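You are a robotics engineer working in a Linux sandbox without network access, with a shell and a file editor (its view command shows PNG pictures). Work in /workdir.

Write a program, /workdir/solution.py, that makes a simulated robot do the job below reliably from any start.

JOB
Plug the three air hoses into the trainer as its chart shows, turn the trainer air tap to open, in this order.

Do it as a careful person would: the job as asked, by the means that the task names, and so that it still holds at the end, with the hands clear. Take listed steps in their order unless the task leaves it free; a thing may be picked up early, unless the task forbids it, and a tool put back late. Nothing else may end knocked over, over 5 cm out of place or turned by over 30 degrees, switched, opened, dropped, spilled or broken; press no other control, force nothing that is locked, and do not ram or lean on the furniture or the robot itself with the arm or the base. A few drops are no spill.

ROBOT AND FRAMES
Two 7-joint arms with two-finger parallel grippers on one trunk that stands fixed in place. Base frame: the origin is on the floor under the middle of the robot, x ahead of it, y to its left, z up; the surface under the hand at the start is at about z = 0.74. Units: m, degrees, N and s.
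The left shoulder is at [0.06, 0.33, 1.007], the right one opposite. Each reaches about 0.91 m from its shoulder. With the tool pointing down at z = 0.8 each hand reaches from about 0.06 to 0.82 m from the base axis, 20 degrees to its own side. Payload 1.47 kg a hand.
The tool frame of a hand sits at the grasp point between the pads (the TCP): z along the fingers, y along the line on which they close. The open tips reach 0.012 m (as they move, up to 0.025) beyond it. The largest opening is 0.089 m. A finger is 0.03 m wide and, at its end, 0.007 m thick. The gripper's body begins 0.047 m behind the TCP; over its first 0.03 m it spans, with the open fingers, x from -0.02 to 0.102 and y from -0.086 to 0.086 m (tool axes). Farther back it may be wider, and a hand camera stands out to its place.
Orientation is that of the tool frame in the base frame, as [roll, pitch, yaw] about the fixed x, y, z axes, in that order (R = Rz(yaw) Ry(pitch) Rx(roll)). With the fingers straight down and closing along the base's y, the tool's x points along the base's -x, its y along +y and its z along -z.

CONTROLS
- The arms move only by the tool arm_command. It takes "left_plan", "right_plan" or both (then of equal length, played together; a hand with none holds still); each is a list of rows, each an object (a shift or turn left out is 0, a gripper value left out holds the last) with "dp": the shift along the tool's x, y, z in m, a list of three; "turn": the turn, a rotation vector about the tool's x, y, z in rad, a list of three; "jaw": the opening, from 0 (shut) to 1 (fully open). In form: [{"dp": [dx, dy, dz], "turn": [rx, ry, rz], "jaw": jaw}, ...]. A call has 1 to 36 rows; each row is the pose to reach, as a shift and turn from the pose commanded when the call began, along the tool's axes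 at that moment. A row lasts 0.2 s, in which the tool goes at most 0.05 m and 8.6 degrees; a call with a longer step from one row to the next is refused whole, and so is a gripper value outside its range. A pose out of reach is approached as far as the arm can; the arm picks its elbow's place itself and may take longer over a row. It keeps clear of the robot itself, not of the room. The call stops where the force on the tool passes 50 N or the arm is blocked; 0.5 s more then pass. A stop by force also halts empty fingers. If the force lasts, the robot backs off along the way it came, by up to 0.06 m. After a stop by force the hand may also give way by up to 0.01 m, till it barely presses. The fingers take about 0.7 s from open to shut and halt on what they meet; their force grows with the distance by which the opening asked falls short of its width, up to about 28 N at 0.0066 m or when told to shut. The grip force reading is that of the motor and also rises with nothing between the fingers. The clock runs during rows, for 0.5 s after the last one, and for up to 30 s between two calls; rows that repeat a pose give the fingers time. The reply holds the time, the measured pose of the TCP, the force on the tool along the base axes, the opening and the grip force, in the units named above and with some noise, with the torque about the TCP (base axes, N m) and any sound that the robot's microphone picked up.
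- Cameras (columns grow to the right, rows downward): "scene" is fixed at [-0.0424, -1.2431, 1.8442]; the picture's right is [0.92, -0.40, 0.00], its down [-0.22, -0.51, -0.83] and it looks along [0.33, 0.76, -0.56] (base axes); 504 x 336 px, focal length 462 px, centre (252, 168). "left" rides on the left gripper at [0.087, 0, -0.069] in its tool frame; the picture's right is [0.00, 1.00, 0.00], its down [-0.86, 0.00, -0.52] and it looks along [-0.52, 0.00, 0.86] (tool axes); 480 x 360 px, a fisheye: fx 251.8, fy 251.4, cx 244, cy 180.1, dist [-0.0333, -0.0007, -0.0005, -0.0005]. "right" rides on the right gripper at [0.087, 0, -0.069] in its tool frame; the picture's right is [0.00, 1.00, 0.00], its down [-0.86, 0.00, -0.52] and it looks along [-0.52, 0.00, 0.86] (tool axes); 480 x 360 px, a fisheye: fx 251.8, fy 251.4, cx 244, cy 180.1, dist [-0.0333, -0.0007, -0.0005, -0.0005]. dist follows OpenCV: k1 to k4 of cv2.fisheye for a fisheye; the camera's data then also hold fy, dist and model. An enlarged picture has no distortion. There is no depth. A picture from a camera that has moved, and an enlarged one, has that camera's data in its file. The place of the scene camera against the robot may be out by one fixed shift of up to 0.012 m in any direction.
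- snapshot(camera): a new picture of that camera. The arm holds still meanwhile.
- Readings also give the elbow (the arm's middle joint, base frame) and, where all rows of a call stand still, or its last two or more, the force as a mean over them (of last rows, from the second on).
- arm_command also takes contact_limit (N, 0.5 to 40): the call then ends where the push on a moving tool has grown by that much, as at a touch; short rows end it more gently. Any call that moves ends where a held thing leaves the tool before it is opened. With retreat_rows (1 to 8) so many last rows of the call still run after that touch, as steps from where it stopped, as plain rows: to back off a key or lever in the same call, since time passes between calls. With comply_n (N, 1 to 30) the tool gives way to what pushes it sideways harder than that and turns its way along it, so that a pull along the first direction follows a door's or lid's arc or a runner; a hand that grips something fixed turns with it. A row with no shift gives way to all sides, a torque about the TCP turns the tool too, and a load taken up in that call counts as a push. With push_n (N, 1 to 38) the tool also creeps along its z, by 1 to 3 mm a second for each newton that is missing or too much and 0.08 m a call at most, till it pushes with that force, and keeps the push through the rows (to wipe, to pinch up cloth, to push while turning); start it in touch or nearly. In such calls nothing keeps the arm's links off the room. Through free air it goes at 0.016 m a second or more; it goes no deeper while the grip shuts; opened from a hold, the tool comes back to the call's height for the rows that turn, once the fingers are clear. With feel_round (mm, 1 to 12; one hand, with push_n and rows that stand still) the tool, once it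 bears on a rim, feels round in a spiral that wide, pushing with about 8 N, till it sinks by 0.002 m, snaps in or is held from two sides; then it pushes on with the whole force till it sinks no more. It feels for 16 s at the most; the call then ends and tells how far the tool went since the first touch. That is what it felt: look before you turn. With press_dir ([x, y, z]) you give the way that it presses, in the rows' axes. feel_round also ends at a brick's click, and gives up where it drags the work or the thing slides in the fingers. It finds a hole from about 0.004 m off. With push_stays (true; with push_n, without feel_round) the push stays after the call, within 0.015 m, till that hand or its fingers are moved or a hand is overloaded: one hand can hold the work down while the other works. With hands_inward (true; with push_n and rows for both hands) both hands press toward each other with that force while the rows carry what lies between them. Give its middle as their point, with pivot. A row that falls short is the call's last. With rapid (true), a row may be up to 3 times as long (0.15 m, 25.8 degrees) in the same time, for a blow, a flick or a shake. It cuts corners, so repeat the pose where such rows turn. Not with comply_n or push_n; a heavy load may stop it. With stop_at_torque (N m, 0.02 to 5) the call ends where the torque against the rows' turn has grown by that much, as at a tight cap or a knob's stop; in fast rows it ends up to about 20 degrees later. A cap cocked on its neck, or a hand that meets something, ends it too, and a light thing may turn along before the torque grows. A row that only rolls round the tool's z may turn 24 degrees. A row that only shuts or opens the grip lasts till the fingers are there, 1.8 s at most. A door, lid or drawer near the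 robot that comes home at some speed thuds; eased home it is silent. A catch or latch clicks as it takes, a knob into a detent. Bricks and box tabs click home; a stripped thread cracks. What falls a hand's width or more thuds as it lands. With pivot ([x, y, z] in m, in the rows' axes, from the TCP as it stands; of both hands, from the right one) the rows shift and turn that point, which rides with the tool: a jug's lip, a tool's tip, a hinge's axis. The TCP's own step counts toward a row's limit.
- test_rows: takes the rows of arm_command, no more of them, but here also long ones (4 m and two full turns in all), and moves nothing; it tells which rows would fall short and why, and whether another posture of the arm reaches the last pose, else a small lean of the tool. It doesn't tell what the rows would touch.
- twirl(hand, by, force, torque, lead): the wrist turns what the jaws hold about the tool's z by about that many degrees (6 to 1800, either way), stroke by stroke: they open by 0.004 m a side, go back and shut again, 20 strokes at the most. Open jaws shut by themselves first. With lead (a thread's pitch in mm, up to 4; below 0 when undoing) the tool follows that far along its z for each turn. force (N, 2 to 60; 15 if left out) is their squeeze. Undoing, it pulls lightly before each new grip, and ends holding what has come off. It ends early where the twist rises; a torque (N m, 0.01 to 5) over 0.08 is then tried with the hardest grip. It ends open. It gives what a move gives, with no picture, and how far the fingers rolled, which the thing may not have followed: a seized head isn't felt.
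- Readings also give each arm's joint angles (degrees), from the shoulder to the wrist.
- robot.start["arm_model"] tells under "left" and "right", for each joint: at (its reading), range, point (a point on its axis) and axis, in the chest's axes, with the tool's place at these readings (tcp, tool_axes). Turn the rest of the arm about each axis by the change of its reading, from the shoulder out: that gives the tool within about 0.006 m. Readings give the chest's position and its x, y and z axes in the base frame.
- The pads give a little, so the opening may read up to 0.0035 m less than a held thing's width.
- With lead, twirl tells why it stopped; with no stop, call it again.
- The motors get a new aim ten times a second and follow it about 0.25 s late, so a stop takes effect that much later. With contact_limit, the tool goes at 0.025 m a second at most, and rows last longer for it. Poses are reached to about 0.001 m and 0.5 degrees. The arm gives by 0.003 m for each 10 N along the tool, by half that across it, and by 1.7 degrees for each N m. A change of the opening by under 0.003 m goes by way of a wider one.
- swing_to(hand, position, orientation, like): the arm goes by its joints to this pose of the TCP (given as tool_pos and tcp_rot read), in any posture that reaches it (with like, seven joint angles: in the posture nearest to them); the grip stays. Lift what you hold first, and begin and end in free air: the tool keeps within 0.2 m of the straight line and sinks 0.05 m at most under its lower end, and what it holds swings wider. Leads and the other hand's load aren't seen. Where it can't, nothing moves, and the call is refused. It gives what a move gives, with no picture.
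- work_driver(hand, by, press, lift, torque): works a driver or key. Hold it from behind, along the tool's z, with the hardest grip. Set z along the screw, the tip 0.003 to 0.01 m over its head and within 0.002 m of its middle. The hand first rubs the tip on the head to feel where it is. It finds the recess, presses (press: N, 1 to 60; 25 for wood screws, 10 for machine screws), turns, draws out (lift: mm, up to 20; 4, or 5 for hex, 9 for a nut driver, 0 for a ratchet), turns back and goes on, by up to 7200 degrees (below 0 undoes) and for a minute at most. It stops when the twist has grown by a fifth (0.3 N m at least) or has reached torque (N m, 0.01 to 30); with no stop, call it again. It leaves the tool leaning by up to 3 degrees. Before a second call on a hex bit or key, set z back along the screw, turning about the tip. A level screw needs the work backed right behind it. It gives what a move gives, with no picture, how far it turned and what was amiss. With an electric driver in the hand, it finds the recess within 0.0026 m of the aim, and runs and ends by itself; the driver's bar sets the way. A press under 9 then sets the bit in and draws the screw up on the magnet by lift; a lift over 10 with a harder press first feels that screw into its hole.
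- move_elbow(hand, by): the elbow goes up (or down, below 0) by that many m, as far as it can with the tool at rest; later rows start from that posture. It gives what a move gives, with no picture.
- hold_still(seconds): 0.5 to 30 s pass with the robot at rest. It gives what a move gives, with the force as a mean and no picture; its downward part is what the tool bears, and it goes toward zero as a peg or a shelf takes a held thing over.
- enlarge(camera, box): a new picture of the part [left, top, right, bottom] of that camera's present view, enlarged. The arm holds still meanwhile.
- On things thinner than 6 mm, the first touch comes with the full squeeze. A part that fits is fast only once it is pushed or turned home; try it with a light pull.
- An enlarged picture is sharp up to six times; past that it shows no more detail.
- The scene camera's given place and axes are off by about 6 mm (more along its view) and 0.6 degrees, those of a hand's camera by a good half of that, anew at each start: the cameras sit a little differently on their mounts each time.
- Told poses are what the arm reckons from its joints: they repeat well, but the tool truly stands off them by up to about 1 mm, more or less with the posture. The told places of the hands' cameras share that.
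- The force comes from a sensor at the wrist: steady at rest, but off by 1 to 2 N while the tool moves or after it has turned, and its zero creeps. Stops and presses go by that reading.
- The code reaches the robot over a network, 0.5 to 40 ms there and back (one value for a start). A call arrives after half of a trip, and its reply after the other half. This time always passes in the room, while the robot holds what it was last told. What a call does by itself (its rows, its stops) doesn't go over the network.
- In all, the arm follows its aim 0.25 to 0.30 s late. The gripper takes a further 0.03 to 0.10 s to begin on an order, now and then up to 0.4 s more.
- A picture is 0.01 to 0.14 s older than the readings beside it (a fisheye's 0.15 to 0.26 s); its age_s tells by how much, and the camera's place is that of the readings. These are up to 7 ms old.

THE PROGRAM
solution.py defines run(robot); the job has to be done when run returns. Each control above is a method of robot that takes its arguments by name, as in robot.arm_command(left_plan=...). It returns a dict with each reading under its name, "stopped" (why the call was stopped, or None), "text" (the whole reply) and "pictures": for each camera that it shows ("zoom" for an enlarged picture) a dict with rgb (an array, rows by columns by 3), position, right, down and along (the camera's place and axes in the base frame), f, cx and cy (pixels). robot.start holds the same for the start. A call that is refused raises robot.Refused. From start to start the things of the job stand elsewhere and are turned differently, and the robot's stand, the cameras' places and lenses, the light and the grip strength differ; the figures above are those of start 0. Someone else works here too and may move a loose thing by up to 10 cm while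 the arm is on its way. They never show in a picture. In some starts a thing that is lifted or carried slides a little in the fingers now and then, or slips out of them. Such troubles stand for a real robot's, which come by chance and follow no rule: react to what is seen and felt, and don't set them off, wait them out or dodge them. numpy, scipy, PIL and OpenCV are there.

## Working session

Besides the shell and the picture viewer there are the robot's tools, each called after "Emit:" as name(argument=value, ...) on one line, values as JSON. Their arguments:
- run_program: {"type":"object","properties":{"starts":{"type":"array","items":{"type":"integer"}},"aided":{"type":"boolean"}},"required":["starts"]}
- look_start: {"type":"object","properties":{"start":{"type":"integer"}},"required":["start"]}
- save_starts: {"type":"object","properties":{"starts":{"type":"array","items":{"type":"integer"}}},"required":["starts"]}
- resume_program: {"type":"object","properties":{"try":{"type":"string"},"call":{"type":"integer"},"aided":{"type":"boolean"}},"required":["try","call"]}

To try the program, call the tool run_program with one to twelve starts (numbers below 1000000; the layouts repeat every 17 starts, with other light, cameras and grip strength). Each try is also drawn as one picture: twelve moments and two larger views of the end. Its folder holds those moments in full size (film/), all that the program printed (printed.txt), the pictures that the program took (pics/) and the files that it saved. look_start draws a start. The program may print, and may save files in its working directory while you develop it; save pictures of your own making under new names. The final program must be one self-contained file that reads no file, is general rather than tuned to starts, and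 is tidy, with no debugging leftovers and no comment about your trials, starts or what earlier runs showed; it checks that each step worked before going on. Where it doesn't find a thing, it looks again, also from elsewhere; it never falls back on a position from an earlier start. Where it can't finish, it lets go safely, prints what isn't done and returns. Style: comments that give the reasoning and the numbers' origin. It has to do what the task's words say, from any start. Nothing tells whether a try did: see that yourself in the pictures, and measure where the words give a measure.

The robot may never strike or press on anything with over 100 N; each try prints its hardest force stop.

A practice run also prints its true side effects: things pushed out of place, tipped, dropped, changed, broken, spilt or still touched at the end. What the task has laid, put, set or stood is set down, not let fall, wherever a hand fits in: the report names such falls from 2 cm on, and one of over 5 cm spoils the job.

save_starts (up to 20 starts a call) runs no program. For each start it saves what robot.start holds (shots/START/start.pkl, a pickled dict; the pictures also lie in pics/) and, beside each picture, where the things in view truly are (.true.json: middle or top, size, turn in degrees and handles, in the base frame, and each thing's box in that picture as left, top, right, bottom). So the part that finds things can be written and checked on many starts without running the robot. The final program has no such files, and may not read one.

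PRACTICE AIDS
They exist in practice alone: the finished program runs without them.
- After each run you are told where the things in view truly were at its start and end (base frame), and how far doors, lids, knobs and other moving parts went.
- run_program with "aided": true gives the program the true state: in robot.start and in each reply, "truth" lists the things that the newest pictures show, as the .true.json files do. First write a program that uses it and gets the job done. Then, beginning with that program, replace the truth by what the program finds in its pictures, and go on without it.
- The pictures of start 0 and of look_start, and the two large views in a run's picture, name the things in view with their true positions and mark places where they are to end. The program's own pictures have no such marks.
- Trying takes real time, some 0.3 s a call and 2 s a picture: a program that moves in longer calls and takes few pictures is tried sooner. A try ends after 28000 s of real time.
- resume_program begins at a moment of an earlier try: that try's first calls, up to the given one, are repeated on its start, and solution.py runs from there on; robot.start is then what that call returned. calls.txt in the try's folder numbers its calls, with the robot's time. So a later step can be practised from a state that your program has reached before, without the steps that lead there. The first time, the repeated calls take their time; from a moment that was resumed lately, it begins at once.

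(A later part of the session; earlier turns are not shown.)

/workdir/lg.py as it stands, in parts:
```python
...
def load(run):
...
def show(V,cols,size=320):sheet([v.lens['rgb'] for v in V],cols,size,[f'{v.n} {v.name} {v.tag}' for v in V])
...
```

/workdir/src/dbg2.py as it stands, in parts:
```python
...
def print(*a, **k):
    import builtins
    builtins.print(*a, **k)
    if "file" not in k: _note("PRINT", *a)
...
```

```bash
cd /workdir && cat src/p3.py
```

```text
# ======================================================================================
# The job
# ======================================================================================
class Job:
    def __init__(self, robot):
        self.robot = robot
        self.hands = self.left, self.right = Hand(robot, "left"), Hand(robot, "right")
        self.trainer = None
        self.wiring = None          # colour: its two ports, the left one first
        self.latched = set()        # the ports in which a plug has been felt to hold
        self.filled = []            # those of them that haven't been seen empty since
        self.tap_open = False
        self.plugs = self.points = None                 # the last map of the table
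        self.failed = collections.defaultdict(list)     # grips that didn't work, by hand and colour

    def work(self):
        """Do whatever is still to do."""
        for hand in self.hands:
            hand.park()
        self.trainer = self.trainer or self.search_trainer()
        for hand in self.hands:
            if hand.trainer is None:
                self.calibrate(hand)
        self.wiring = self.wiring or self.study_chart()
        while colours := self.survey():
            self.connect(self.easiest(colours))
        self.open_tap()

    def left_undone(self):
        if self.wiring is None:
            return ["the trainer or its chart wasn't found, so no hose is plugged", "the air tap isn't open"]
        return [f"the {colour} hose isn't plugged into port {PORT_NAMES[port]}"
                for colour in COLOURS for port in self.empty_ports(colour)
                ] + ["the air tap isn't open"] * (not self.tap_open)

    def empty_ports(self, colour):
        return [port for port in self.wiring[colour] if port not in self.filled]

    # ---- Finding things --------------------------------------------------------------
    def search_trainer(self):
        """Look at the front of the table from low down, where the rings show as rings."""
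        for hand, x, y in ((self.right, 0.36, -0.05), (self.left, 0.36, 0.15), (self.right, 0.3, -0.25)):
            drive({hand: Pose([x, y, TABLE_Z + 0.19], 0, 25)}, opening=MAX_OPENING)
            trainer = find_trainer([hand.look([x + 0.19, y + aside, TABLE_Z + PORTS[0, 2]], 0.13)
                                    for aside in (-0.22, 0, 0.22)])
            hand.park()
            if trainer:
                return trainer
        raise Trouble("the trainer isn't to be seen")

    def calibrate(self, hand):
        """Fit the camera's mount and the trainer's pose to the rings, seen from many sides."""
        valve, outer = PORTS[2], PORTS[:2].mean(axis=0) if hand is self.left else PORTS[4:].mean(axis=0)
        marks = []
        for point, span, yaw, tilt, lean in (
                (outer, 0.25, 55, 10, 0), (outer, 0.25, 35, 25, 0), (outer, 0.22, 5, 5, 0),
                (valve, 0.25, 0, 15, -20), (valve, 0.27, -10, 28, 0), (valve, 0.22, 0, 5, 0),
                (valve, 0.25, 0, 15, 20)):
            point = self.trainer.out(point)
            stance = hand.facing(point, span, self.trainer.yaw + hand.side * yaw, tilt, hand.side * lean)
            drive({hand: stance}, opening=MAX_OPENING)      # a stance not quite reached serves as well
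            view = hand.look(point, 0.08)
            for port in PORTS:
                pixel = find_ring(view, self.trainer @ Pose(port), 0.022)
                if pixel is not None:
                    marks.append((view, port, pixel, view.scale(self.trainer.out(port))))
        hand.park()
        if len(marks) < 12:
            self.trainer = None
            raise Trouble(f"the {hand.name} camera shows too few port rings")
        guess = np.r_[hand.mount.values, self.trainer.values[:4]]
        spread = np.repeat([0.004, 0.4, 0.02, 3.0], [3, 3, 3, 1])

        def misses(change):
            """In millimetres at the ring."""
            mount, trainer = map(Pose.of, np.split(guess + change * spread, [6]))
            return np.concatenate([1000 * (view.project(trainer.out(port), mount) - pixel) / scale
                                   for view, port, pixel, scale in marks])

        change = least_squares(lambda c: np.r_[misses(c), c], np.zeros(10), loss="soft_l1").x
        change = least_squares(lambda c: np.r_[softened(misses(c) / 0.3), c], change).x
        if np.median(np.abs(misses(change))) > 0.6:
            raise Trouble(f"the {hand.name} camera's pictures of the rings disagree")
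        hand.mount, hand.trainer = map(Pose.of, np.split(guess + change * spread, [6]))
        self.trainer = hand.trainer

    def study_chart(self):
        for hand, back, height in ((self.right, 0.06, 0.38), (self.left, 0.06, 0.38), (self.right, 0.0, 0.42)):
            drive({hand: self.trainer @ Pose([-back, -0.02, height], 0, 28)}, opening=MAX_OPENING)
            wiring = (read_chart(hand.look(self.trainer.out([0.17, -0.03, 0.22]), 0.2), self.trainer)
                      or read_chart(hand.look_wide(), self.trainer))
            hand.park()
            if wiring:
                return wiring
        raise Trouble("the chart can't be read")

    def survey(self):
        """Map the table and check the ports. Returns the colours that have a port left to fill."""
        for ahead, aside, span in ((-0.04, 0.24, 0.38), (0.0, 0.32, 0.44)):
            drive({hand: hand.facing(self.trainer.out([ahead, hand.side * aside, 0]), span,
                                     self.trainer.yaw + hand.side * 10, -15) for hand in self.hands},
                  opening=MAX_OPENING)
            views = [hand.look(self.trainer.out([-0.13, hand.side * y, 0]), 0.18)
                     for hand in self.hands for y in (0.11, 0.37)]
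            self.filled = [port for colour in COLOURS for port in self.wiring[colour]
                           if port in self.latched and self.shows_plug(views, colour, port)]
            self.plugs, self.points = map_table(views, self.trainer, self.filled)
            if all(len(self.plugs[colour]) >= len(self.empty_ports(colour)) for colour in COLOURS):
                break
        for colour in COLOURS:
            del self.plugs[colour][len(self.empty_ports(colour)):]
        return [colour for colour in COLOURS if self.empty_ports(colour)]

    def shows_plug(self, views, colour, port):
        """Another hose may hang across a seated plug, so half of its top is enough."""
        top = self.trainer.out(PORTS[port] + grid(np.linspace(-0.023, -0.004, 6), [-0.003, 0, 0.003], 0))
        return any(np.mean(sample(view.purity(colour), view.project(top)) > 0.35) > 0.5 for view in views)

    # ---- Planning --------------------------------------------------------------------
    def best_grip(self, plug, colour, points, plugged_first=(), failed=(), trainer=None):
        """Plan a grip among the other hoses, as they are or once some more are plugged."""
        trainer = trainer or self.trainer
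        lying, raised, ports = [np.empty((0, 3))], [np.empty((0, 3))], list(self.filled)
        for other in set(COLOURS) - {colour}:
            if other in plugged_first:
                raised.append(trainer.out(loop_points(self.wiring[other])))
                ports += self.wiring[other]
            elif len(self.empty_ports(other)) < 2:
                raised.append(points[other])
            else:
                lying.append(points[other])
                raised += [end.out(PLUG_FOOTPRINT) for end in self.plugs[other]]
        return plan_grip(plug, trainer, np.r_[TRAINER_BOXES, seated_boxes(ports)],
                         np.concatenate(lying), np.concatenate(raised), failed)

    def easiest(self, colours):
        """The hose to begin with, so that neither loose hoses nor loops are much in the way."""
        colours = [colour for colour in colours if len(self.plugs[colour]) == len(self.empty_ports(colour))]
        if not colours:
            raise Trouble("a loose plug isn't to be seen")

        @functools.cache
        def cost(colour, before):
            grips = [self.best_grip(plug, colour, self.points, before) for plug in self.plugs[colour]]
            setbacks = sum(len(self.failed[hand.name, colour]) for hand in self.hands)
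            # A plug close to the face gets shut in by each hose that is plugged before it.
            nearness = sum(max(0, CARRY_DISTANCE - clearance(self.trainer.into([plug.pos]), TRAINER_BOXES))
                           for plug in self.plugs[colour])
            return (sum(grip.cost if grip else 30 for grip in grips)
                    + 50 * nearness * len(before) + 3 * setbacks * (not before))

        return min(itertools.permutations(colours), key=lambda order: sum(
            cost(colour, frozenset(order[:i])) for i, colour in enumerate(order)))[0]

    def free_spot(self, plug, colour, other_end):
        """The nearest place for a plug where an upright hand has room all round it."""
        spots = grid(np.arange(-CARRY_DISTANCE, -0.22, -0.005), np.arange(-0.42, 0.42, 0.005), PLUG_HALF)
        spots, middle = self.trainer.out(spots).reshape(-1, 3), plug.ahead(-GRIP_BEHIND).pos
        # The hose may be stretched out already; then the plug must move toward its other end.
        cost = distance(spots, middle) + 10 * (distance(spots, other_end) - HOSE_LENGTH - 0.045).clip(0)
        for other in set(COLOURS) - {colour}:
            hose = cKDTree(self.points[other])
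            cost -= 8 * hose.query(spots, distance_upper_bound=0.04)[0].clip(0, 0.04)
            if len(self.empty_ports(other)) < 2:    # the way there mustn't lead through a loop
                on_the_way = np.linspace(middle, spots, 12)[2:]
                cost -= 8 * hose.query(on_the_way, distance_upper_bound=0.015)[0].clip(0, 0.015).min(axis=0)
        return Pose(spots[cost.argmin()], plug.yaw).ahead(GRIP_BEHIND)

    # ---- Taking a plug ---------------------------------------------------------------
    def look_down_at(self, hand, colour, plug):
        """Find a plug again from straight above, following it if it has been moved."""
        hand.rise()
        for _ in range(4):
            middle = plug.ahead(-BODY_LENGTH / 2).pos
            drive({hand: hand.above(middle, wrapped(plug.yaw, 135 * hand.side))}, opening=MAX_OPENING)
            for radius in (0.07, 0.16):
                view = hand.look(middle, radius)
                plugs, points = map_table([view], hand.trainer, self.filled)
                if plugs[colour]:
                    break
            else:
                break
            found = min(plugs[colour], key=lambda other: distance(other.pos, plug.pos))
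            if radius < 0.1 and distance(found.pos, plug.pos) < 0.02:
                return view, Pose(found.pos, wrapped(found.yaw, hand.pose.yaw)), points
            plug = found
        raise Trouble(f"a {colour} plug is no longer where it was")

    def grip(self, hand, colour, plug):
        """Measure a plug and close the fingers on it. Returns whether it is ready to insert."""
        overhead, plug, points = self.look_down_at(hand, colour, plug)
        failed, views = self.failed[hand.name, colour], [overhead]

        def measure(spread):
            found, quality = fit_plug(views, colour, Pose([0, 0, 0]), plug, spread)
            grip = self.best_grip(found, colour, points, failed=failed, trainer=hand.trainer)
            if quality < 0.35 or grip is None:
                failed.append(None)
                raise Trouble(f"a {colour} plug can't be made out or reached")
            return found, grip

        plug, grip = measure([0.005, 0.005, 0.0005, 10, 1, 3])
        hand.go(grip.pose @ Pose([0, 0, CLEAR_HEIGHT]), opening=grip.opening)
        hand.go(grip.pose @ Pose([0, 0, 0.06]))
        drive({hand: grip.pose @ Pose([0, 0, 0.02])}, contact_limit=5)
        # A second picture, from close behind, gives the height and tilt.
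        views.append(hand.look(plug.ahead(-BODY_LENGTH / 2).pos, 0.03))
        plug, grip = measure([0.003, 0.003, 0.003, 5, 8, 5])
        failed.append(grip.kind)
        drive({hand: grip.pose @ Pose([0, 0, 0.018])}, opening=grip.opening, contact_limit=5)
        if drive({hand: grip.pose}, step=0.003, contact_limit=4)["stopped"]:
            drive({hand: hand.pose @ Pose([0, 0, 0.001])})
        expected = hand.pose.inverse() @ plug
        if expected.pos[2] < -0.003:
            raise Trouble(f"the {hand.name} hand meets something above a {colour} plug")
        hand.set_opening(0)
        if hand.opening < grip.width - 0.004:
            raise Trouble(f"the {hand.name} hand has missed a {colour} plug")
        hand.held = Pose(expected.pos * [1, 0, 1], 0, expected.tilt)
        ready = fit_to_insert(hand.held) and self.measure_held(hand, colour) and fit_to_insert(hand.held)
        failed.pop()
        return ready

    def measure_held(self, hand, colour):
        """See how the plug sits in the fingers. Returns the picture, or None if it doesn't show."""
        view = hand.look(hand.pose.out([0.015, 0, 0.011]), 0.034)
        if hand.opening > 0.01:
            held, quality = fit_plug([view], colour, hand.pose, hand.held,
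                                     [0.002, 0.001, 0.002, 1, 8, 3], held=True)
            if quality > 0.4:
                hand.held = Pose(held.pos, held.yaw, held.tilt)
                return view
        return None

    def lift(self, hand, height):
        """Raise a plug's axis to a height, along the fingers, which may lean."""
        now = hand.pose.pos[2] + hand.held.pos[2] - hand.trainer.pos[2]
        return hand.pose @ Pose([0, 0, max(0.0, height - now)])

    def set_down(self, hand, spot):
        """Lay the plug on the table and open the fingers."""
        goal = spot @ Pose([-hand.held.pos[0], 0, -min(hand.held.pos[2], 0.005)])
        drive({hand: self.lift(hand, 0.025)}, step=0.01)
        drive({hand: goal.at_height(hand.pose.pos[2])}, step=0.015)
        drive({hand: goal}, step=0.004, contact_limit=4)
        hand.held = None
        hand.set_opening(0.026)

    def take(self, hand, colour, plug, other_end):
        """Get a plug into the fingers, ready to insert. An awkward one is first laid elsewhere."""
        for _ in range(3):
            if self.grip(hand, colour, plug):
                return
            plug = self.free_spot(hand.pose @ hand.held, colour, other_end)
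            self.set_down(hand, plug)
        raise Trouble(f"a {colour} plug can't be taken squarely")

    # ---- Plugging --------------------------------------------------------------------
    def connect(self, colour):
        """Plug a hose in: the left hand serves its left port, the right hand the other."""
        ports = {hand: port for hand, port in zip(self.hands, self.wiring[colour]) if port not in self.filled}
        plugs = sorted(self.plugs[colour], key=lambda plug: -self.trainer.into(plug.pos)[1])
        ends = dict(zip(self.hands, self.trainer.out(PORTS[self.wiring[colour]])))
        ends.update({hand: plug.pos for hand, plug in zip(ports, plugs)})
        self.in_work = colour, ends
        for hand in self.hands:
            hand.park()
        for hand, plug in zip(ports, plugs):
            self.take(hand, colour, plug, ends[self.right if hand is self.left else self.left])
            ends[hand] = (hand.pose @ hand.held).pos
        self.carry({hand: self.lift(hand, CARRY_HEIGHT) for hand in ports})
        self.carry({hand: self.carrying(hand, *hand.trainer.into(hand.pose.pos)[:2] - [0, 0.01 * hand.side],
                                        hand.pose.yaw) for hand in ports})
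        for hand, port in ports.items():
            goals = {hand: self.carrying(hand, 0, PORTS[port, 1], 0)}
            if hand is self.left and self.right in ports:
                # 0.3 m apart the hands are clear of each other and the hose hangs slack.
                goals[self.right] = self.carrying(self.right, -0.1, PORTS[port, 1] - 0.3, -30)
            self.carry(goals)
            self.insert(hand, colour, port)
            hand.park()

    def carrying(self, hand, x, y, yaw):
        return hand.trainer @ Pose([min(x, -CARRY_DISTANCE), y, CARRY_HEIGHT - hand.held.pos[2]], yaw)

    def carry(self, goals):
        try:
            travel(goals, step=0.015)
        finally:
            for hand in self.hands:
                if hand.held and hand.opening < 0.01:
                    raise Trouble(f"the plug has slipped out of the {hand.name} hand")

    def insert(self, hand, colour, port):
        """Push a plug into its port till it latches, try it with a light pull, and let go."""
        socket = hand.trainer @ Pose(PORTS[port])
        for force in (18, 22, 26):      # the latch takes 12 to 15 N
            self.carry({hand: socket.ahead(-0.04) @ hand.held.inverse()})
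            view = self.measure_held(hand, colour)
            if view is None or not fit_to_insert(hand.held):
                raise Trouble(f"the {colour} plug has slid in the fingers")
            pixel = find_ring(view, socket, 0.003)
            if pixel is not None:
                socket = Pose(view.on_plane(pixel, socket.pos, socket.rot[:, 0]), socket.yaw)
            self.carry({hand: socket.ahead(-STEM_LENGTH - 0.003) @ hand.held.inverse()})
            way = TOOL_AXES @ hand.held.rot[:, 0]
            reply = drive({hand: hand.pose}, rest=11, push_n=force, press_dir=way.tolist(), feel_round=4)
            short = -socket.into(hand.pose.out(hand.held.pos))[0]
            latched = "snap" in str(reply.get("heard")) or short < 0.0015
            if latched and drive({hand: Pose.of(hand.pose.values - np.r_[0.01 * socket.rot[:, 0], 0, 0, 0])},
                                 step=0.001, contact_limit=5)["stopped"]:
                hand.held = None
                hand.set_opening(0.028)
                self.latched.add(port)
                self.filled.append(port)
                return
        raise Trouble(f"the {colour} plug doesn't latch in port {PORT_NAMES[port]}")

    # ---- The tap ---------------------------------------------------------------------
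    def open_tap(self):
        """Shut, the bar lies along the face; a quarter turn clockwise opens the tap."""
        hand, trainer = self.left, self.left.trainer
        self.right.park()
        hand.park()
        top = trainer.out(TAP_TOP)
        for yaw in (90, 75, 105, 90):
            drive({hand: hand.above(top, trainer.yaw + yaw).at_height(top[2] + 0.07)}, opening=MAX_OPENING)
            bar = find_tap(hand.look(top, 0.04), trainer)
            if bar is None:
                continue
            to_turn = (bar.yaw - trainer.yaw + 45) % 180 - 45
            if to_turn < 4:
                self.tap_open = True
                return
            # The fingertips stay 3 mm above the bar's foot.
            hold = Pose([*bar.pos[:2], top[2] - TAP_SIZE[2] + 0.003], trainer.yaw + to_turn)
            hand.go(hold.at_height(top[2] + 0.015), opening=0.028)
            drive({hand: hold}, step=0.004, contact_limit=5)
            hand.set_opening(0)
            drive({hand: Pose(hand.pose.pos, trainer.yaw - 0.5)}, turn_step=5, stop_at_torque=0.8)
            hand.set_opening(0.028)
            hand.go(hand.pose.at_height(top[2] + 0.04))
        raise Trouble("the air tap isn't seen to be open")

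    def let_go(self):
        """Lay down whatever is held and take the hands out of the way."""
        for hand in self.hands:
            hand.settle()
            if hand.held and hand.opening > 0.003:
                colour, ends = self.in_work
                other = self.right if hand is self.left else self.left
                other_end = other.pose.pos if other.held else ends[other]
                spot = self.free_spot(hand.pose @ hand.held, colour, other_end)
                ends[hand] = spot.pos
                self.set_down(hand, spot)
            elif hand.opening < 0.02:
                hand.held = None
                hand.set_opening(0.022)
        for hand in self.hands:
            hand.park()


def run(robot):
    job = Job(robot)
    for _ in range(10):
        try:
            job.work()
            break
        except (Trouble, robot.Refused) as trouble:
            print(f"Looking again: {trouble}.")
        finally:
            with contextlib.suppress(Trouble, robot.Refused):
                job.let_go()
    for step in job.left_undone():
        print(f"Not done: {step}.")
```

```bash
cd /workdir && cat src/dbg.py src/dbg2.py lg.py; ls runs/011_start114; cat runs/011_start114/notes.txt | cut -c1-220 | head -120
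```

```text
# ---- practice only ----
import pickle, time as _time
np.set_printoptions(precision=4, suppress=True, linewidth=200)
_STATE = {"truth": None, "n": 0, "t": 0}
class _Spy:
    def __init__(s, robot):
        s.robot = robot; s.start = dict(robot.start); s.Refused = robot.Refused
        if "left" not in s.start.get("pictures", {}) or "right" not in s.start["pictures"] or "left_tool_pos" not in s.start:
            s.start = dict(robot.hold_still(seconds=0.5))
            s.start["pictures"] = {c: robot.snapshot(camera=c)["pictures"][c] for c in ("left", "right")}
    def __getattr__(s, name):
        def call(**kw):
            r = getattr(s.robot, name)(**kw); _STATE["n"] += 1; _STATE["t"] = r.get("time", _STATE["t"])
            if r.get("truth"): _STATE["truth"] = r["truth"]
            if name in ("arm_command", "swing_to", "move_elbow"):
                with open("moves.txt", "a") as f:
                    for h in ("left", "right"):
                        if h + "_plan" in kw or kw.get("hand") == h:
                            print(_STATE["n"], r["time"], name[:5], h, len(kw.get(h + "_plan", [])), {k: v for k, v in kw.items() if "plan" not in k}, r[h + "_tool_pos"], r[h + "_tcp_rot"], "F", r[h + "_wrist_force"], "T", r[h + "_torque"], "w", r[h + "_width"], r[h + "_grip_force"], "q", r[h + "_joint angles"],
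                                  [l for l in r["text"].split("\n") if not l.startswith(("left_", "right_", "chest", "time"))], file=f)
            return r
        return call
_view_init = View.__init__
def _logged(self, picture, hand):
    import inspect
    _view_init(self, picture, hand)
    with open("log.pkl", "ab") as f:
        pickle.dump(dict(pic=picture, name=hand.name, pose=hand.pose.values, mount=hand.mount.values, balance=hand.balance, w=hand.opening, n=_STATE["n"],
                         trainer=None if getattr(hand, "trainer", None) is None else hand.trainer.values,
                         tag=inspect.stack()[2].function, truth=_STATE["truth"]), f)
View.__init__ = _logged
def _mm(p): return None if p is None else (p.values*[1e3,1e3,1e3,1,1,1]).round(1).tolist()
def _note(*a):
    with open("notes.txt","a") as f: print(_STATE["n"], _STATE["t"], *a, file=f)
def _wrap(owner, name, after):
    f = owner[name] if isinstance(owner, dict) else getattr(owner, name)
    def g(*a, **k):
        t0=_time.process_time(); r = f(*a, **k); after(r, _time.process_time()-t0, *a, **k); return r
    if isinstance(owner, dict): owner[name] = g
    else: setattr(owner, name, g)
def _true(colour, pose):
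    c = pose.ahead(-0.012).pos
    T = [t for t in _STATE["truth"] or [] if t["name"] == colour + " hose plug"]
    if not T: return ""
    t = min(T, key=lambda t: distance(t["centre"], c)); return f"err {((c-t['centre'])*1e3).round(1)} true tilt {t['tilt']}"
_wrap(globals(), "fit_plug", lambda r, t, views, colour, frame, *a, **k: _note("  fit", len(views), colour, k, _mm(r[0]), round(r[1], 2), _true(colour, frame @ r[0])))
_wrap(globals(), "find_tap", lambda r, t, v, tr: _note("tap", _mm(r and tr.inverse() @ r)))
_wrap(globals(), "find_ring", lambda r, t, v, port, reach: reach < 0.01 and _note("  ring", None if r is None else (port.into(v.on_plane(r, port.pos, port.rot[:, 0]))*1e3).round(1)))
_wrap(globals(), "drive", lambda r, t, goals, **k: (r["stopped"] or r.get("heard") or "push_n" in k or "out of reach" in r["text"]) and _note("  drive", {a: b for a, b in k.items() if a in ("push_n", "contact_limit", "stop_at_torque")}, [(h.name, _mm(g.inverse() @ h.pose), h.force.tolist()) for h, g in goals.items()], str(r["stopped"])[:70], r.get("heard"), [l for l in r["text"].split("\n") if "out of reach" in l or "first touch" in l]))
_wrap(Job, "best_grip", lambda r, t, job, plug, colour, *a, **k: "failed" in k and _note("  grip", colour, "at", (job.trainer.into(plug.pos)*1e3).round(), r and (round(float(r.cost), 1), r.kind, round(r.opening, 4), "tip", round(float(r.pose.pos[2]-k["trainer"].pos[2])*1e3, 1))))
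_wrap(Job, "calibrate", lambda r, t, job, h: _note("calibrated", h.name, _mm(h.mount), _mm(h.trainer), round(t, 1)))
_wrap(Job, "survey", lambda r, t, job: _note("survey", job.filled, {c: [np.round(_mm(job.trainer.inverse() @ p))[[0, 1, 3]].tolist() for p in P] for c, P in job.plugs.items()}, round(t, 1)))
_wrap(Job, "easiest", lambda r, t, *a: _note("NEXT", r, round(t, 1)))
_wrap(Job, "free_spot", lambda r, t, job, *a: _note("  SPOT", _mm(job.trainer.inverse() @ r)))
_wrap(Job, "insert", lambda r, t, job, h, c, p: _note("INSERTED", c, p))
_run = run
def print(*a, **k):
    import builtins
    builtins.print(*a, **k)
    if "file" not in k: _note("PRINT", *a)
def run(robot): _run(_Spy(robot))
import sys,pickle,time,glob,os
src=''.join(open(f).read() for f in sorted(glob.glob('/workdir/src/p*.py')))
exec(compile(src,'all','exec'),globals())
from PIL import Image,ImageDraw
np.set_printoptions(precision=4,suppress=True,linewidth=190)
class H:pass
def load(run):
    out=[];hands={}
    with open(f'/workdir/runs/{run}/log.pkl','rb') as f:
        while True:
            try:d=pickle.load(f)
            except EOFError:break
            h=H();h.name=d['name'];h.side=1 if h.name=='left' else -1;h.pose=Pose.of(d['pose']);h.mount=Pose.of(d['mount']);h.balance=d['balance'];h.opening=d['w']
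            h.trainer=None if d['trainer'] is None else Pose.of(d['trainer'])
            v=View(d['pic'],h);v.tag=d['tag'];v.truth=d['truth'];v.n=d['n'];v.w=d['w'];v.name=h.name;out.append(v)
    return out
def true_trainer(run):
    import json;i=int(run.split('start')[1])%17
    for c in ('left','scene','right'):
        for t in json.load(open(f'/workdir/shots/{i}/pics/000_{c}.true.json'))['things']:
            if 'tap' in t['name']:return Pose([t['centre'][0]-0.04,t['centre'][1]-0.205,0.74])
def sheet(ims,cols,size=320,labels=None,out='/workdir/v/a.png',flip=True):
    ims=[Image.fromarray(np.ascontiguousarray(i[::-1,::-1] if flip else i)) for i in ims];ims=[i.resize((size,int(size*i.height/i.width)),Image.LANCZOS) for i in ims]
    h=max(i.height for i in ims);M=Image.new('RGB',(cols*size,-(-len(ims)//cols)*h))
    for k,i in enumerate(ims):
        if labels:ImageDraw.Draw(i).text((2,2),str(labels[k]),fill=(255,0,255))
        M.paste(i,(k%cols*size,k//cols*h))
    M.save(out)
def show(V,cols,size=320):sheet([v.lens['rgb'] for v in V],cols,size,[f'{v.n} {v.name} {v.tag}' for v in V])
def dots(im,px,col=(0,255,0)):
    for u in np.reshape(px,(-1,2)):cv2.circle(im,tuple((u.clip(-999,999)*16).astype(int)),16,col,-1,cv2.LINE_AA,4)
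    return im
calls.txt
film
film.png
log.pkl
moves.txt
notes.txt
pics
printed.txt
solution.py
33 45.9 calibrated left [-89.6, 2.0, 94.1, -0.1, -58.9, 0.2] [585.5, 20.3, 739.7, -0.1, 0.0, 0.0] 3.2
56 78.7 calibrated right [-79.2, -2.0, 88.3, -0.1, -59.0, -0.1] [585.5, 20.2, 740.2, 0.1, 0.0, 0.0] 6.6
69 94.9 survey [] {'red': [[-99.0, -213.0, -94.0], [-44.0, 285.0, 80.0]], 'yellow': [[-154.0, 157.0, 94.0], [-101.0, -347.0, -82.0]], 'blue': [[-27.0, -95.0, -88.0], [-15.0, 406.0, 84.0]]} 2.0
69 94.9 NEXT red 2.0
74 106.7   fit 1 red {} [540.0, 304.0, 747.6, 83.8, -0.4, 2.1] 0.89 
74 106.7   grip red at [-45. 284.   7.] (1.3, (0, -10), 0.0238, 'tip', 4.5)
79 114.0   fit 2 red {} [540.3, 303.9, 747.2, 84.0, 0.1, -4.1] 0.92 
79 114.0   grip red at [-45. 284.   7.] (1.4, (0, -10), 0.0238, 'tip', 4.5)
84 121.2   fit 1 red {'held': True} [22.7, 0.1, 3.4, -0.0, -0.5, 7.2] 0.93 
87 125.7   fit 1 red {} [487.0, -193.2, 748.1, -96.2, -0.0, 1.8] 0.86 
87 125.7   grip red at [ -99. -213.    8.] (0.5, (0, 0), 0.0238, 'tip', 5.2)
92 132.8   fit 2 red {} [487.0, -193.2, 747.6, -96.1, 0.6, 1.3] 0.94 
92 132.8   grip red at [ -99. -213.    7.] (0.6, (0, 0), 0.0238, 'tip', 5.2)
97 139.2   fit 1 red {'held': True} [22.0, 0.1, 1.5, -0.1, 0.2, 0.6] 0.88 
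103 147.9   fit 1 red {'held': True} [23.1, 0.1, 3.3, 0.2, 0.1, 7.8] 0.89 
103 147.9   ring [ 0.   0.1 -0. ]
105 153.4   drive {'push_n': 18} [('left', [17.3, -0.5, 0.4, -0.2, -2.6, 0.5], [0.2, -0.7, -1.8])] stopped in row 12 (left hand): it sank and bears again, or is held fro snap ['the left tool went since the first touch: [
106 154.7   drive {'contact_limit': 5} [('left', [10.0, 0.1, 0.4, 0.1, -0.0, -0.0], [0.0, -0.1, 0.0])] stopped in row 4 (left hand): the force on the tool changed by as much None []
107 156.3 INSERTED red 1
113 165.2   fit 1 red {'held': True} [22.6, 0.0, 1.2, -0.2, 0.8, 0.8] 0.98 
113 165.2 PRINT Looking again: the red plug has slid in the fingers.
115 167.6   SPOT [-58.0, -125.1, 7.4, -0.3, -0.0, 0.0]
133 188.0 survey [1] {'red': [[-57.0, -125.0, 2.0]], 'yellow': [[-153.0, 156.0, 92.0], [-101.0, -347.0, -82.0]], 'blue': [[-27.0, -96.0, -88.0], [-15.0, 406.0, 86.0]]} 1.8
133 188.0 NEXT yellow 1.0
138 199.0   fit 1 yellow {} [432.7, 172.0, 748.0, 93.6, -0.5, -1.0] 1.0 
138 199.0   grip yellow at [-153.  152.    8.] (0.0, (0, 0), 0.0238, 'tip', 3.4)
143 205.9   fit 2 yellow {} [432.6, 171.9, 747.2, 93.6, -0.0, 0.3] 0.94 
143 205.9   grip yellow at [-153.  152.    7.] (0.0, (0, 0), 0.0238, 'tip', 2.5)
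148 211.9   fit 1 yellow {'held': True} [21.0, 0.2, 5.3, -0.1, -0.6, 1.5] 0.92 
151 216.1   fit 1 yellow {} [484.7, -325.7, 748.6, -84.0, -0.6, 1.0] 0.88 
151 216.1   grip yellow at [-101. -346.    8.] (0.0, (0, 0), 0.0238, 'tip', 3.5)
156 223.3   fit 2 yellow {} [484.6, -325.6, 747.4, -84.0, 0.8, 0.1] 0.94 
156 223.3   grip yellow at [-101. -346.    7.] (0.0, (0, 0), 0.0238, 'tip', 2.4)
161 229.6   fit 1 yellow {'held': True} [22.1, 0.1, 4.8, 0.0, -0.4, 0.9] 0.92 
167 237.9   fit 1 yellow {'held': True} [22.1, 0.2, 4.7, 0.3, 0.4, 1.4] 0.9 
167 237.9   ring [ 0.  -0.3  0.1]
169 243.5   drive {'push_n': 18} [('left', [17.6, 0.8, 1.0, 0.1, -2.3, 1.1], [-1.4, -0.2, -0.1])] stopped in row 12 (left hand): it sank and bears again, or is held fro snap ['the left tool went since the first touch: [0
170 245.1   drive {'contact_limit': 5} [('left', [9.9, 0.2, 0.5, 0.0, 0.1, -0.0], [-0.2, -0.1, 0.2])] stopped in row 5 (left hand): the force on the tool changed by as much None []
171 246.6 INSERTED yellow 3
178 257.2   fit 1 yellow {'held': True} [23.1, 0.0, 4.2, -0.2, 0.5, 1.0] 0.9 
178 257.2   ring [ 0.   0.3 -0.3]
180 262.9   drive {'push_n': 18} [('right', [16.6, 0.4, 0.4, -0.2, -2.5, -0.0], [-0.4, -0.2, -1.0])] stopped in row 12 (right hand): it sank and bears again, or is held fr snap ['the right tool went since the first touch
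181 264.2   drive {'contact_limit': 5} [('right', [10.0, -0.0, 0.2, 0.0, 0.2, -0.0], [0.0, -0.1, 0.0])] stopped in row 4 (right hand): the force on the tool changed by as muc None []
182 265.7 INSERTED yellow 5
194 277.5 survey [1, 3, 5] {'red': [[-44.0, -218.0, -22.0]], 'yellow': [], 'blue': [[-15.0, 407.0, 86.0], [-26.0, -94.0, -90.0]]} 2.5
194 277.5 NEXT blue 0.2
199 288.5   fit 1 blue {} [569.2, 424.4, 747.6, 88.7, -0.6, -2.9] 0.87 
199 288.5   grip blue at [-16. 404.   7.] (0.0, (0, 0), 0.0238, 'tip', 3.1)
204 295.3   fit 2 blue {} [569.2, 424.3, 747.2, 89.0, 0.2, 5.3] 0.9 
204 295.3   grip blue at [-16. 404.   7.] (0.0, (0, 0), 0.0238, 'tip', 2.5)
209 301.5   fit 1 blue {'held': True} [21.2, 0.0, 5.1, -0.8, -0.2, -0.1] 0.88 
212 305.9   fit 1 blue {} [558.6, -75.8, 748.1, -91.0, -0.2, -1.3] 0.86 
212 305.9   grip blue at [-27. -96.   8.] (6.1, (0.032, 0), 0.0238, 'tip', 5.2)
217 312.7   fit 2 blue {} [558.6, -75.8, 746.6, -91.1, -6.9, 0.5] 0.7 
217 312.7   grip blue at [-27. -96.   6.] (5.7, (0.032, 0), 0.0238, 'tip', 3.1)
220 318.0   SPOT [-95.6, -27.0, 7.4, -91.6, -0.0, 0.0]
230 330.1 PRINT Looking again: a blue plug is no longer where it was.
231 331.8   SPOT [-79.3, 397.0, 7.4, 88.2, -0.0, 0.0]
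250 354.9 survey [1, 3, 5] {'red': [[-45.0, -219.0, -22.0]], 'yellow': [], 'blue': [[-82.0, 402.0, 94.0], [-109.0, -60.0, -126.0]]} 2.5
250 354.9 NEXT red 0.3
255 365.7   fit 1 red {} [540.0, -198.5, 748.1, -24.7, -0.1, -3.7] 0.87 
255 365.7   grip red at [ -46. -219.    8.] (0.0, (0, 0), 0.0238, 'tip', 2.9)
260 372.4   fit 2 red {} [540.0, -198.4, 747.4, -24.8, 0.4, -0.4] 0.93 
260 372.4   grip red at [ -46. -219.    7.] (0.0, (0, 0), 0.0238, 'tip', 2.4)
265 378.4   fit 1 red {'held': True} [21.3, 0.1, 4.8, 0.1, 0.2, 1.7] 1.0 
271 385.1   fit 1 red {'held': True} [22.1, 0.1, 4.2, -0.1, 0.9, 1.5] 0.96 
271 385.1   ring [-0.   0.2 -0.3]
273 391.0   drive {'push_n': 18} [('right', [17.3, 0.3, 1.3, -0.1, -2.6, -1.2], [0.1, 0.6, -1.4])] stopped in row 12 (right hand): it sank and bears again, or is held fr snap ['the right tool went since the first touch: 
274 392.3   drive {'contact_limit': 5} [('right', [10.0, 0.0, 0.6, -0.1, -0.0, 0.0], [0.0, 0.0, -0.1])] stopped in row 4 (right hand): the force on the tool changed by as muc None []
275 393.9 INSERTED red 4
286 404.9 survey [1, 4, 3, 5] {'red': [], 'yellow': [], 'blue': [[-109.0, -59.0, -126.0], [-82.0, 402.0, 94.0]]} 1.9
286 404.9 NEXT blue 0.1
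291 415.2   fit 1 blue {} [503.1, 419.3, 748.0, 96.2, -0.5, -0.9] 1.0 
291 415.2   grip blue at [-82. 399.   8.] (0.0, (0, 0), 0.0238, 'tip', 3.5)
296 422.4   fit 2 blue {} [503.3, 419.3, 747.2, 96.4, -0.1, 0.8] 0.93 
296 422.4   grip blue at [-82. 399.   7.] (0.0, (0, 0), 0.0238, 'tip', 2.5)
301 428.4   fit 1 blue {'held': True} [21.5, 0.2, 5.0, -0.0, -0.2, -1.6] 0.94 
304 434.0   fit 1 blue {} [476.8, -38.7, 748.1, -127.3, -0.2, -2.1] 0.67 
304 434.0   grip blue at [-109.  -59.    8.] (9.5, (0.04, 0), 0.012, 'tip', 3.0)
309 440.9   fit 2 blue {} [477.0, -38.5, 747.1, -127.3, -2.2, -2.3] 0.73 
309 440.9   grip blue at [-109.  -59.    7.] (9.8, (0.04, 0), 0.012, 'tip', 2.5)
312 445.7   SPOT [-163.4, 92.5, 7.4, -127.4, -0.0, 0.0]
314 449.6   drive {} [('right', [23.3, 76.3, 0.4, -4.3, 1.4, 3.6], [7.2, -11.2, 1.2])] stopped in row 11 (right hand): the force on the tool passed its limit None []
315 450.7   drive {'contact_limit': 4} [('right', [24.6, 79.3, 15.8, -4.5, 1.6, 4.0], [2.9, -5.5, 0.4])] stopped in row 3 (right hand): the force on the tool changed by as muc None []
318 455.8   drive {} [('right', [14.9, 73.5, -9.0, -5.5, 12.2, 5.3], [-3.5, 4.4, 3.9])] stopped in row 3 (right hand): the force on the tool passed its limit  pop []
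325 462.5   fit 1 blue {} [449.0, 35.9, 748.1, -155.7, -0.1, -3.0] 0.86 
325 462.5   grip blue at [-136.   16.    8.] (13.2, (-0.023, 0), 0.012, 'tip', 5.2)
330 469.5   fit 2 blue {} [449.1, 35.8, 747.4, -155.7, 0.1, -1.1] 0.87 
330 469.5   grip blue at [-136.   16.    7.] (12.6, (-0.023, 5), 0.012, 'tip', 2.4)
333 474.6   SPOT [-160.1, -24.0, 7.4, -155.9, -0.0, 0.0]
341 484.7   fit 1 blue {} [430.4, -9.9, 748.5, -141.5, -0.1, -0.2] 0.86 
341 484.7   grip blue at [-155.  -30.    8.] (0.0, (0, 0), 0.0238, 'tip', 3.3)
346 491.9   fit 2 blue {} [430.4, -9.9, 747.5, -141.1, 0.4, 0.7] 0.92 
346 491.9   grip blue at [-155.  -30.    7.] (0.0, (0, 0), 0.0238, 'tip', 2.4)
351 498.0   fit 1 blue {'held': True} [21.7, 0.2, 4.8, 0.5, -0.2, 0.5] 0.83 
357 506.9   fit 1 blue {'held': True} [22.2, 0.2, 4.8, 0.2, 0.5, -0.9] 0.77 
357 506.9   ring [ 0.  -0.2  0.1]
359 512.9   drive {'push_n': 18} [('left', [16.6, 0.6, 1.1, 0.2, -2.1, 0.7], [-0.1, 0.2, -1.0])] stopped in row 12 (left hand): it sank and bears again, or is held fro snap ['the left tool went since the first touch: [0.
360 514.2   drive {'contact_limit': 5} [('left', [10.0, 0.0, 0.5, 0.0, 0.1, -0.0], [-0.1, 0.1, 0.6])] stopped in row 4 (left hand): the force on the tool changed by as much None []
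361 515.8 INSERTED blue 0
367 524.8   fit 1 blue {'held': True} [21.8, 0.0, 5.6, -0.3, 6.9, 0.2] 1.0 
367 524.8   ring [-0.  -0.3 -0.2]
369 531.4   drive {'push_n': 18} [('right', [15.6, -0.9, 3.4, -0.5, -3.2, -2.0], [-1.5, -0.8, 0.4])] stopped in row 12 (right hand): it sank and bears again, or is held fr snap ['the right tool went since the first touch
370 532.7   drive {'contact_limit': 5} [('right', [9.9, -0.0, 1.8, -0.0, 0.1, 0.1], [-0.8, -0.5, 0.4])] stopped in row 4 (right hand): the force on the tool changed by as muc None []
371 534.3 INSERTED blue 2
392 554.8 survey [1, 4, 5, 0, 2] {'red': [], 'yellow': [], 'blue': []} 3.3
392 554.8 PRINT Looking again: a loose plug isn't to be seen.
416 578.9 survey [1, 4, 5, 0, 2] {'red': [], 'yellow': [], 'blue': []} 3.6
416 578.9 PRINT Looking again: a loose plug isn't to be seen.
440 602.5 survey [1, 4, 5, 0, 2] {'red': [], 'yellow': [], 'blue': []} 3.6
440 602.5 PRINT Looking again: a loose plug isn't to be seen.
464 626.5 survey [1, 4, 5, 0, 2] {'red': [], 'yellow': [], 'blue': []} 3.7
464 626.5 PRINT Looking again: a loose plug isn't to be seen.
488 650.4 survey [1, 4, 5, 0, 2] {'red': [], 'yellow': [], 'blue': []} 3.5
488 650.4 PRINT Looking again: a loose plug isn't to be seen.
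512 676.0 survey [1, 4, 5, 0, 2] {'red': [], 'yellow': [], 'blue': []} 3.7
512 676.0 PRINT Looking again: a loose plug isn't to be seen.
536 700.5 survey [1, 4, 5, 0, 2] {'red': [], 'yellow': [], 'blue': []} 5.0
536 700.5 PRINT Looking again: a loose plug isn't to be seen.
560 726.0 survey [1, 4, 5, 0, 2] {'red': [], 'yellow': [], 'blue': []} 4.5
```

View /workdir/runs/011_start114/film.png

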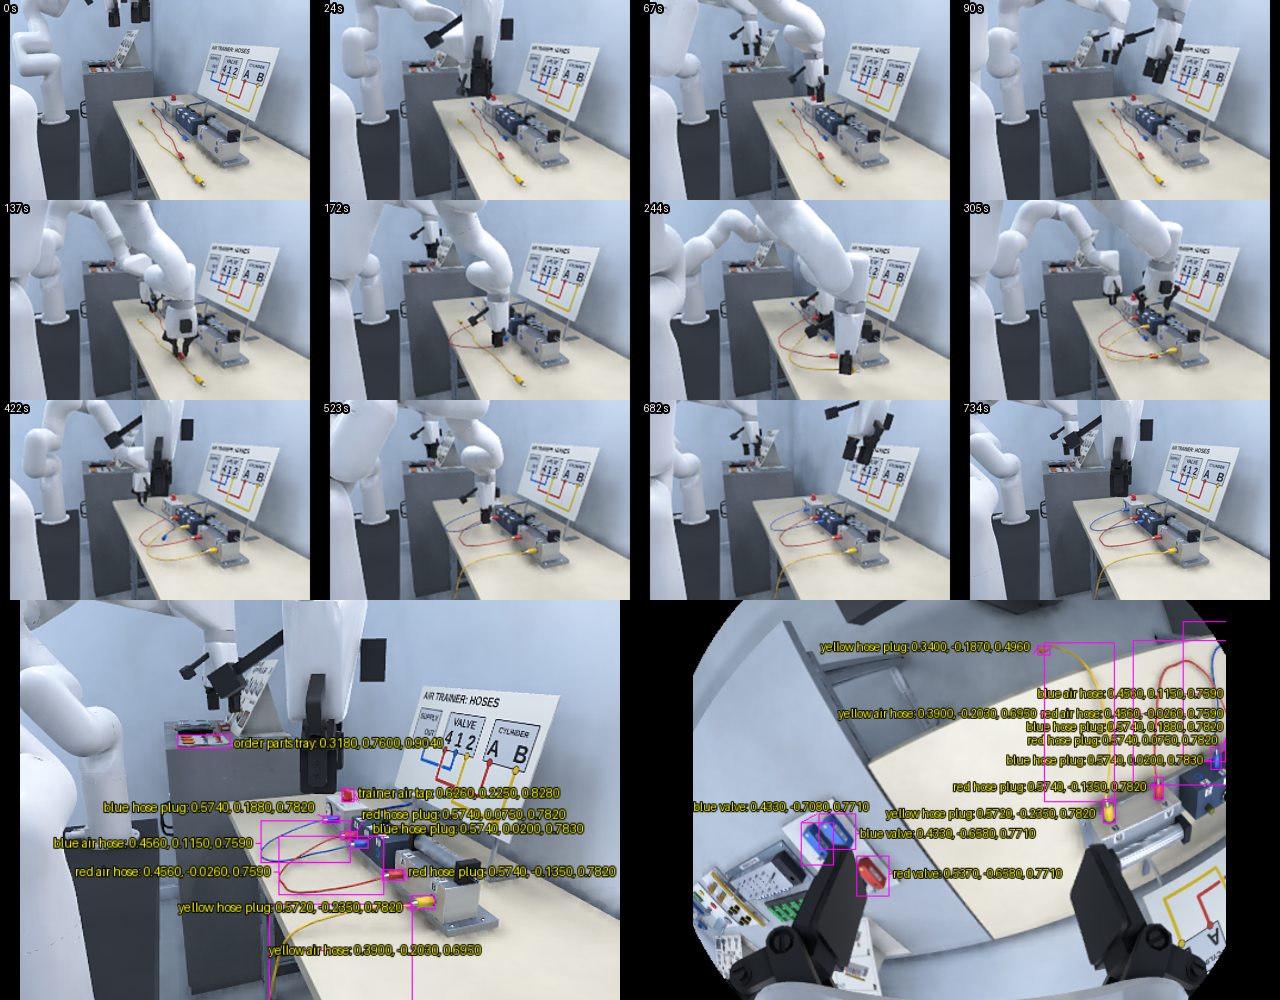

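```bash
cd /workdir && cat > t.py <<'E'
from lg import *
V=load('011_start114')
W=[v for v in V if v.n in (87,92,97,113) or 210<=v.n<=230 or 302<=v.n<=351]
print([(v.n,v.tag) for v in W])
show(W,5,300)
E
python3 t.py; grep -E "^(31[0-9]|32[0-2]) " runs/011_start114/moves.txt | cut -c1-420
```

```text
[(87, 'look_down_at'), (92, 'grip'), (97, 'measure_held'), (113, 'measure_held'), (212, 'look_down_at'), (217, 'grip'), (228, 'look_down_at'), (230, 'look_down_at'), (304, 'look_down_at'), (309, 'grip'), (320, 'look_down_at'), (322, 'look_down_at'), (325, 'look_down_at'), (330, 'grip'), (341, 'look_down_at'), (346, 'grip'), (351, 'measure_held')]
310 442.2 arm_c right 2 {'contact_limit': 5} [0.4664, -0.0529, 0.7856] [179.8, -0.4, 52.7] F [0.1, 0.4, 0.1] T [-0.06, 0.01, 0.0] w 0.0115 0.0 q [23.8, 20.5, 10.5, 123.9, -6.4, 35.6, -13.8] ["right joints allow a turn about the tool's z of: [230.0, -200.0]"]
311 444.2 arm_c right 7 {'contact_limit': 4} [0.4661, -0.0536, 0.7683] [-179.9, 0.3, 52.7] F [0.0, 0.0, 0.0] T [0.01, -0.01, 0.01] w 0.0115 0.0 q [24.1, 23.1, 10.1, 123.3, -7.0, 34.4, -13.5] ["right joints allow a turn about the tool's z of: [230.0, -200.0]"]
312 445.7 arm_c right 4 {} [0.4661, -0.0536, 0.7684] [-179.9, 0.3, 52.7] F [-0.2, 0.0, 0.2] T [0.0, -0.02, 0.0] w 0.0059 26.9 q [24.1, 23.1, 10.1, 123.3, -7.0, 34.4, -13.5] ["right joints allow a turn about the tool's z of: [230.0, -200.0]"]
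313 447.0 arm_c right 3 {} [0.4661, -0.0533, 0.7855] [-179.9, 0.3, 52.7] F [0.2, 0.0, -0.4] T [0.01, 0.03, 0.0] w 0.0059 27.1 q [23.7, 20.9, 10.6, 123.2, -6.3, 36.8, -13.9] ["right joints allow a turn about the tool's z of: [230.0, -200.0]"]
314 449.6 arm_c right 12 {} [0.4565, 0.0344, 0.7858] [176.4, 1.4, 48.4] F [7.2, -11.2, 1.2] T [-0.24, -0.1, 0.02] w 0.0059 26.7 q [35.2, 28.3, 9.2, 110.9, -11.8, 42.8, 3.7] ["right joints allow a turn about the tool's z of: [220.0, -210.0]", 'stops so far: 1, the hardest at 50 N', 'stopped in row 11 (right hand): the force on the tool passed its limit at 50 N (the readings are from after the stop); the commanded pose
315 450.7 arm_c right 21 {'contact_limit': 4} [0.458, 0.0317, 0.7844] [176.0, 1.6, 48.2] F [2.9, -5.5, 0.4] T [-0.09, -0.05, 0.04] w 0.0059 26.6 q [35.2, 28.5, 8.9, 110.7, -12.3, 43.0, 4.1] ["right joints allow a turn about the tool's z of: [220.0, -210.0]", 'stops so far: 1, the hardest at 50 N', "stopped in row 3 (right hand): the force on the tool changed by as much as was asked; the commanded pose now lies on the
316 453.2 arm_c right 4 {} [0.4596, 0.0291, 0.7834] [175.6, 1.9, 47.9] F [2.1, -3.1, 0.1] T [-0.06, -0.01, -0.01] w 0.0264 0.1 q [35.4, 28.7, 8.6, 110.5, -12.7, 43.3, 4.5] ["right joints allow a turn about the tool's z of: [220.0, -210.0]", 'stops so far: 1, the hardest at 50 N']
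317 454.7 arm_c right 5 {} [0.4641, 0.0194, 0.8849] [175.5, 2.5, 46.9] F [13.3, -12.3, -13.9] T [-0.43, -0.11, -0.27] w 0.0239 0.1 q [33.5, 18.7, 10.2, 106.6, -9.4, 57.5, 1.4] ["right joints allow a turn about the tool's z of: [180.0, -200.0]", 'stops so far: 1, the hardest at 50 N']
318 455.8 arm_c right 5 {} [0.4484, 0.0255, 0.8824] [176.1, -2.7, 47.3] F [-3.5, 4.4, 3.9] T [-0.35, -0.27, -0.01] w 0.0592 3.1 q [32.8, 14.6, 11.5, 114.3, -8.7, 48.8, 2.3] ["right joints allow a turn about the tool's z of: [180.0, -210.0]", 'heard: pop', 'stops so far: 2, the hardest at 57 N', 'stopped in row 3 (right hand): the force on the tool passed its limit at 57 N (the readings are from after the stop); the c
```

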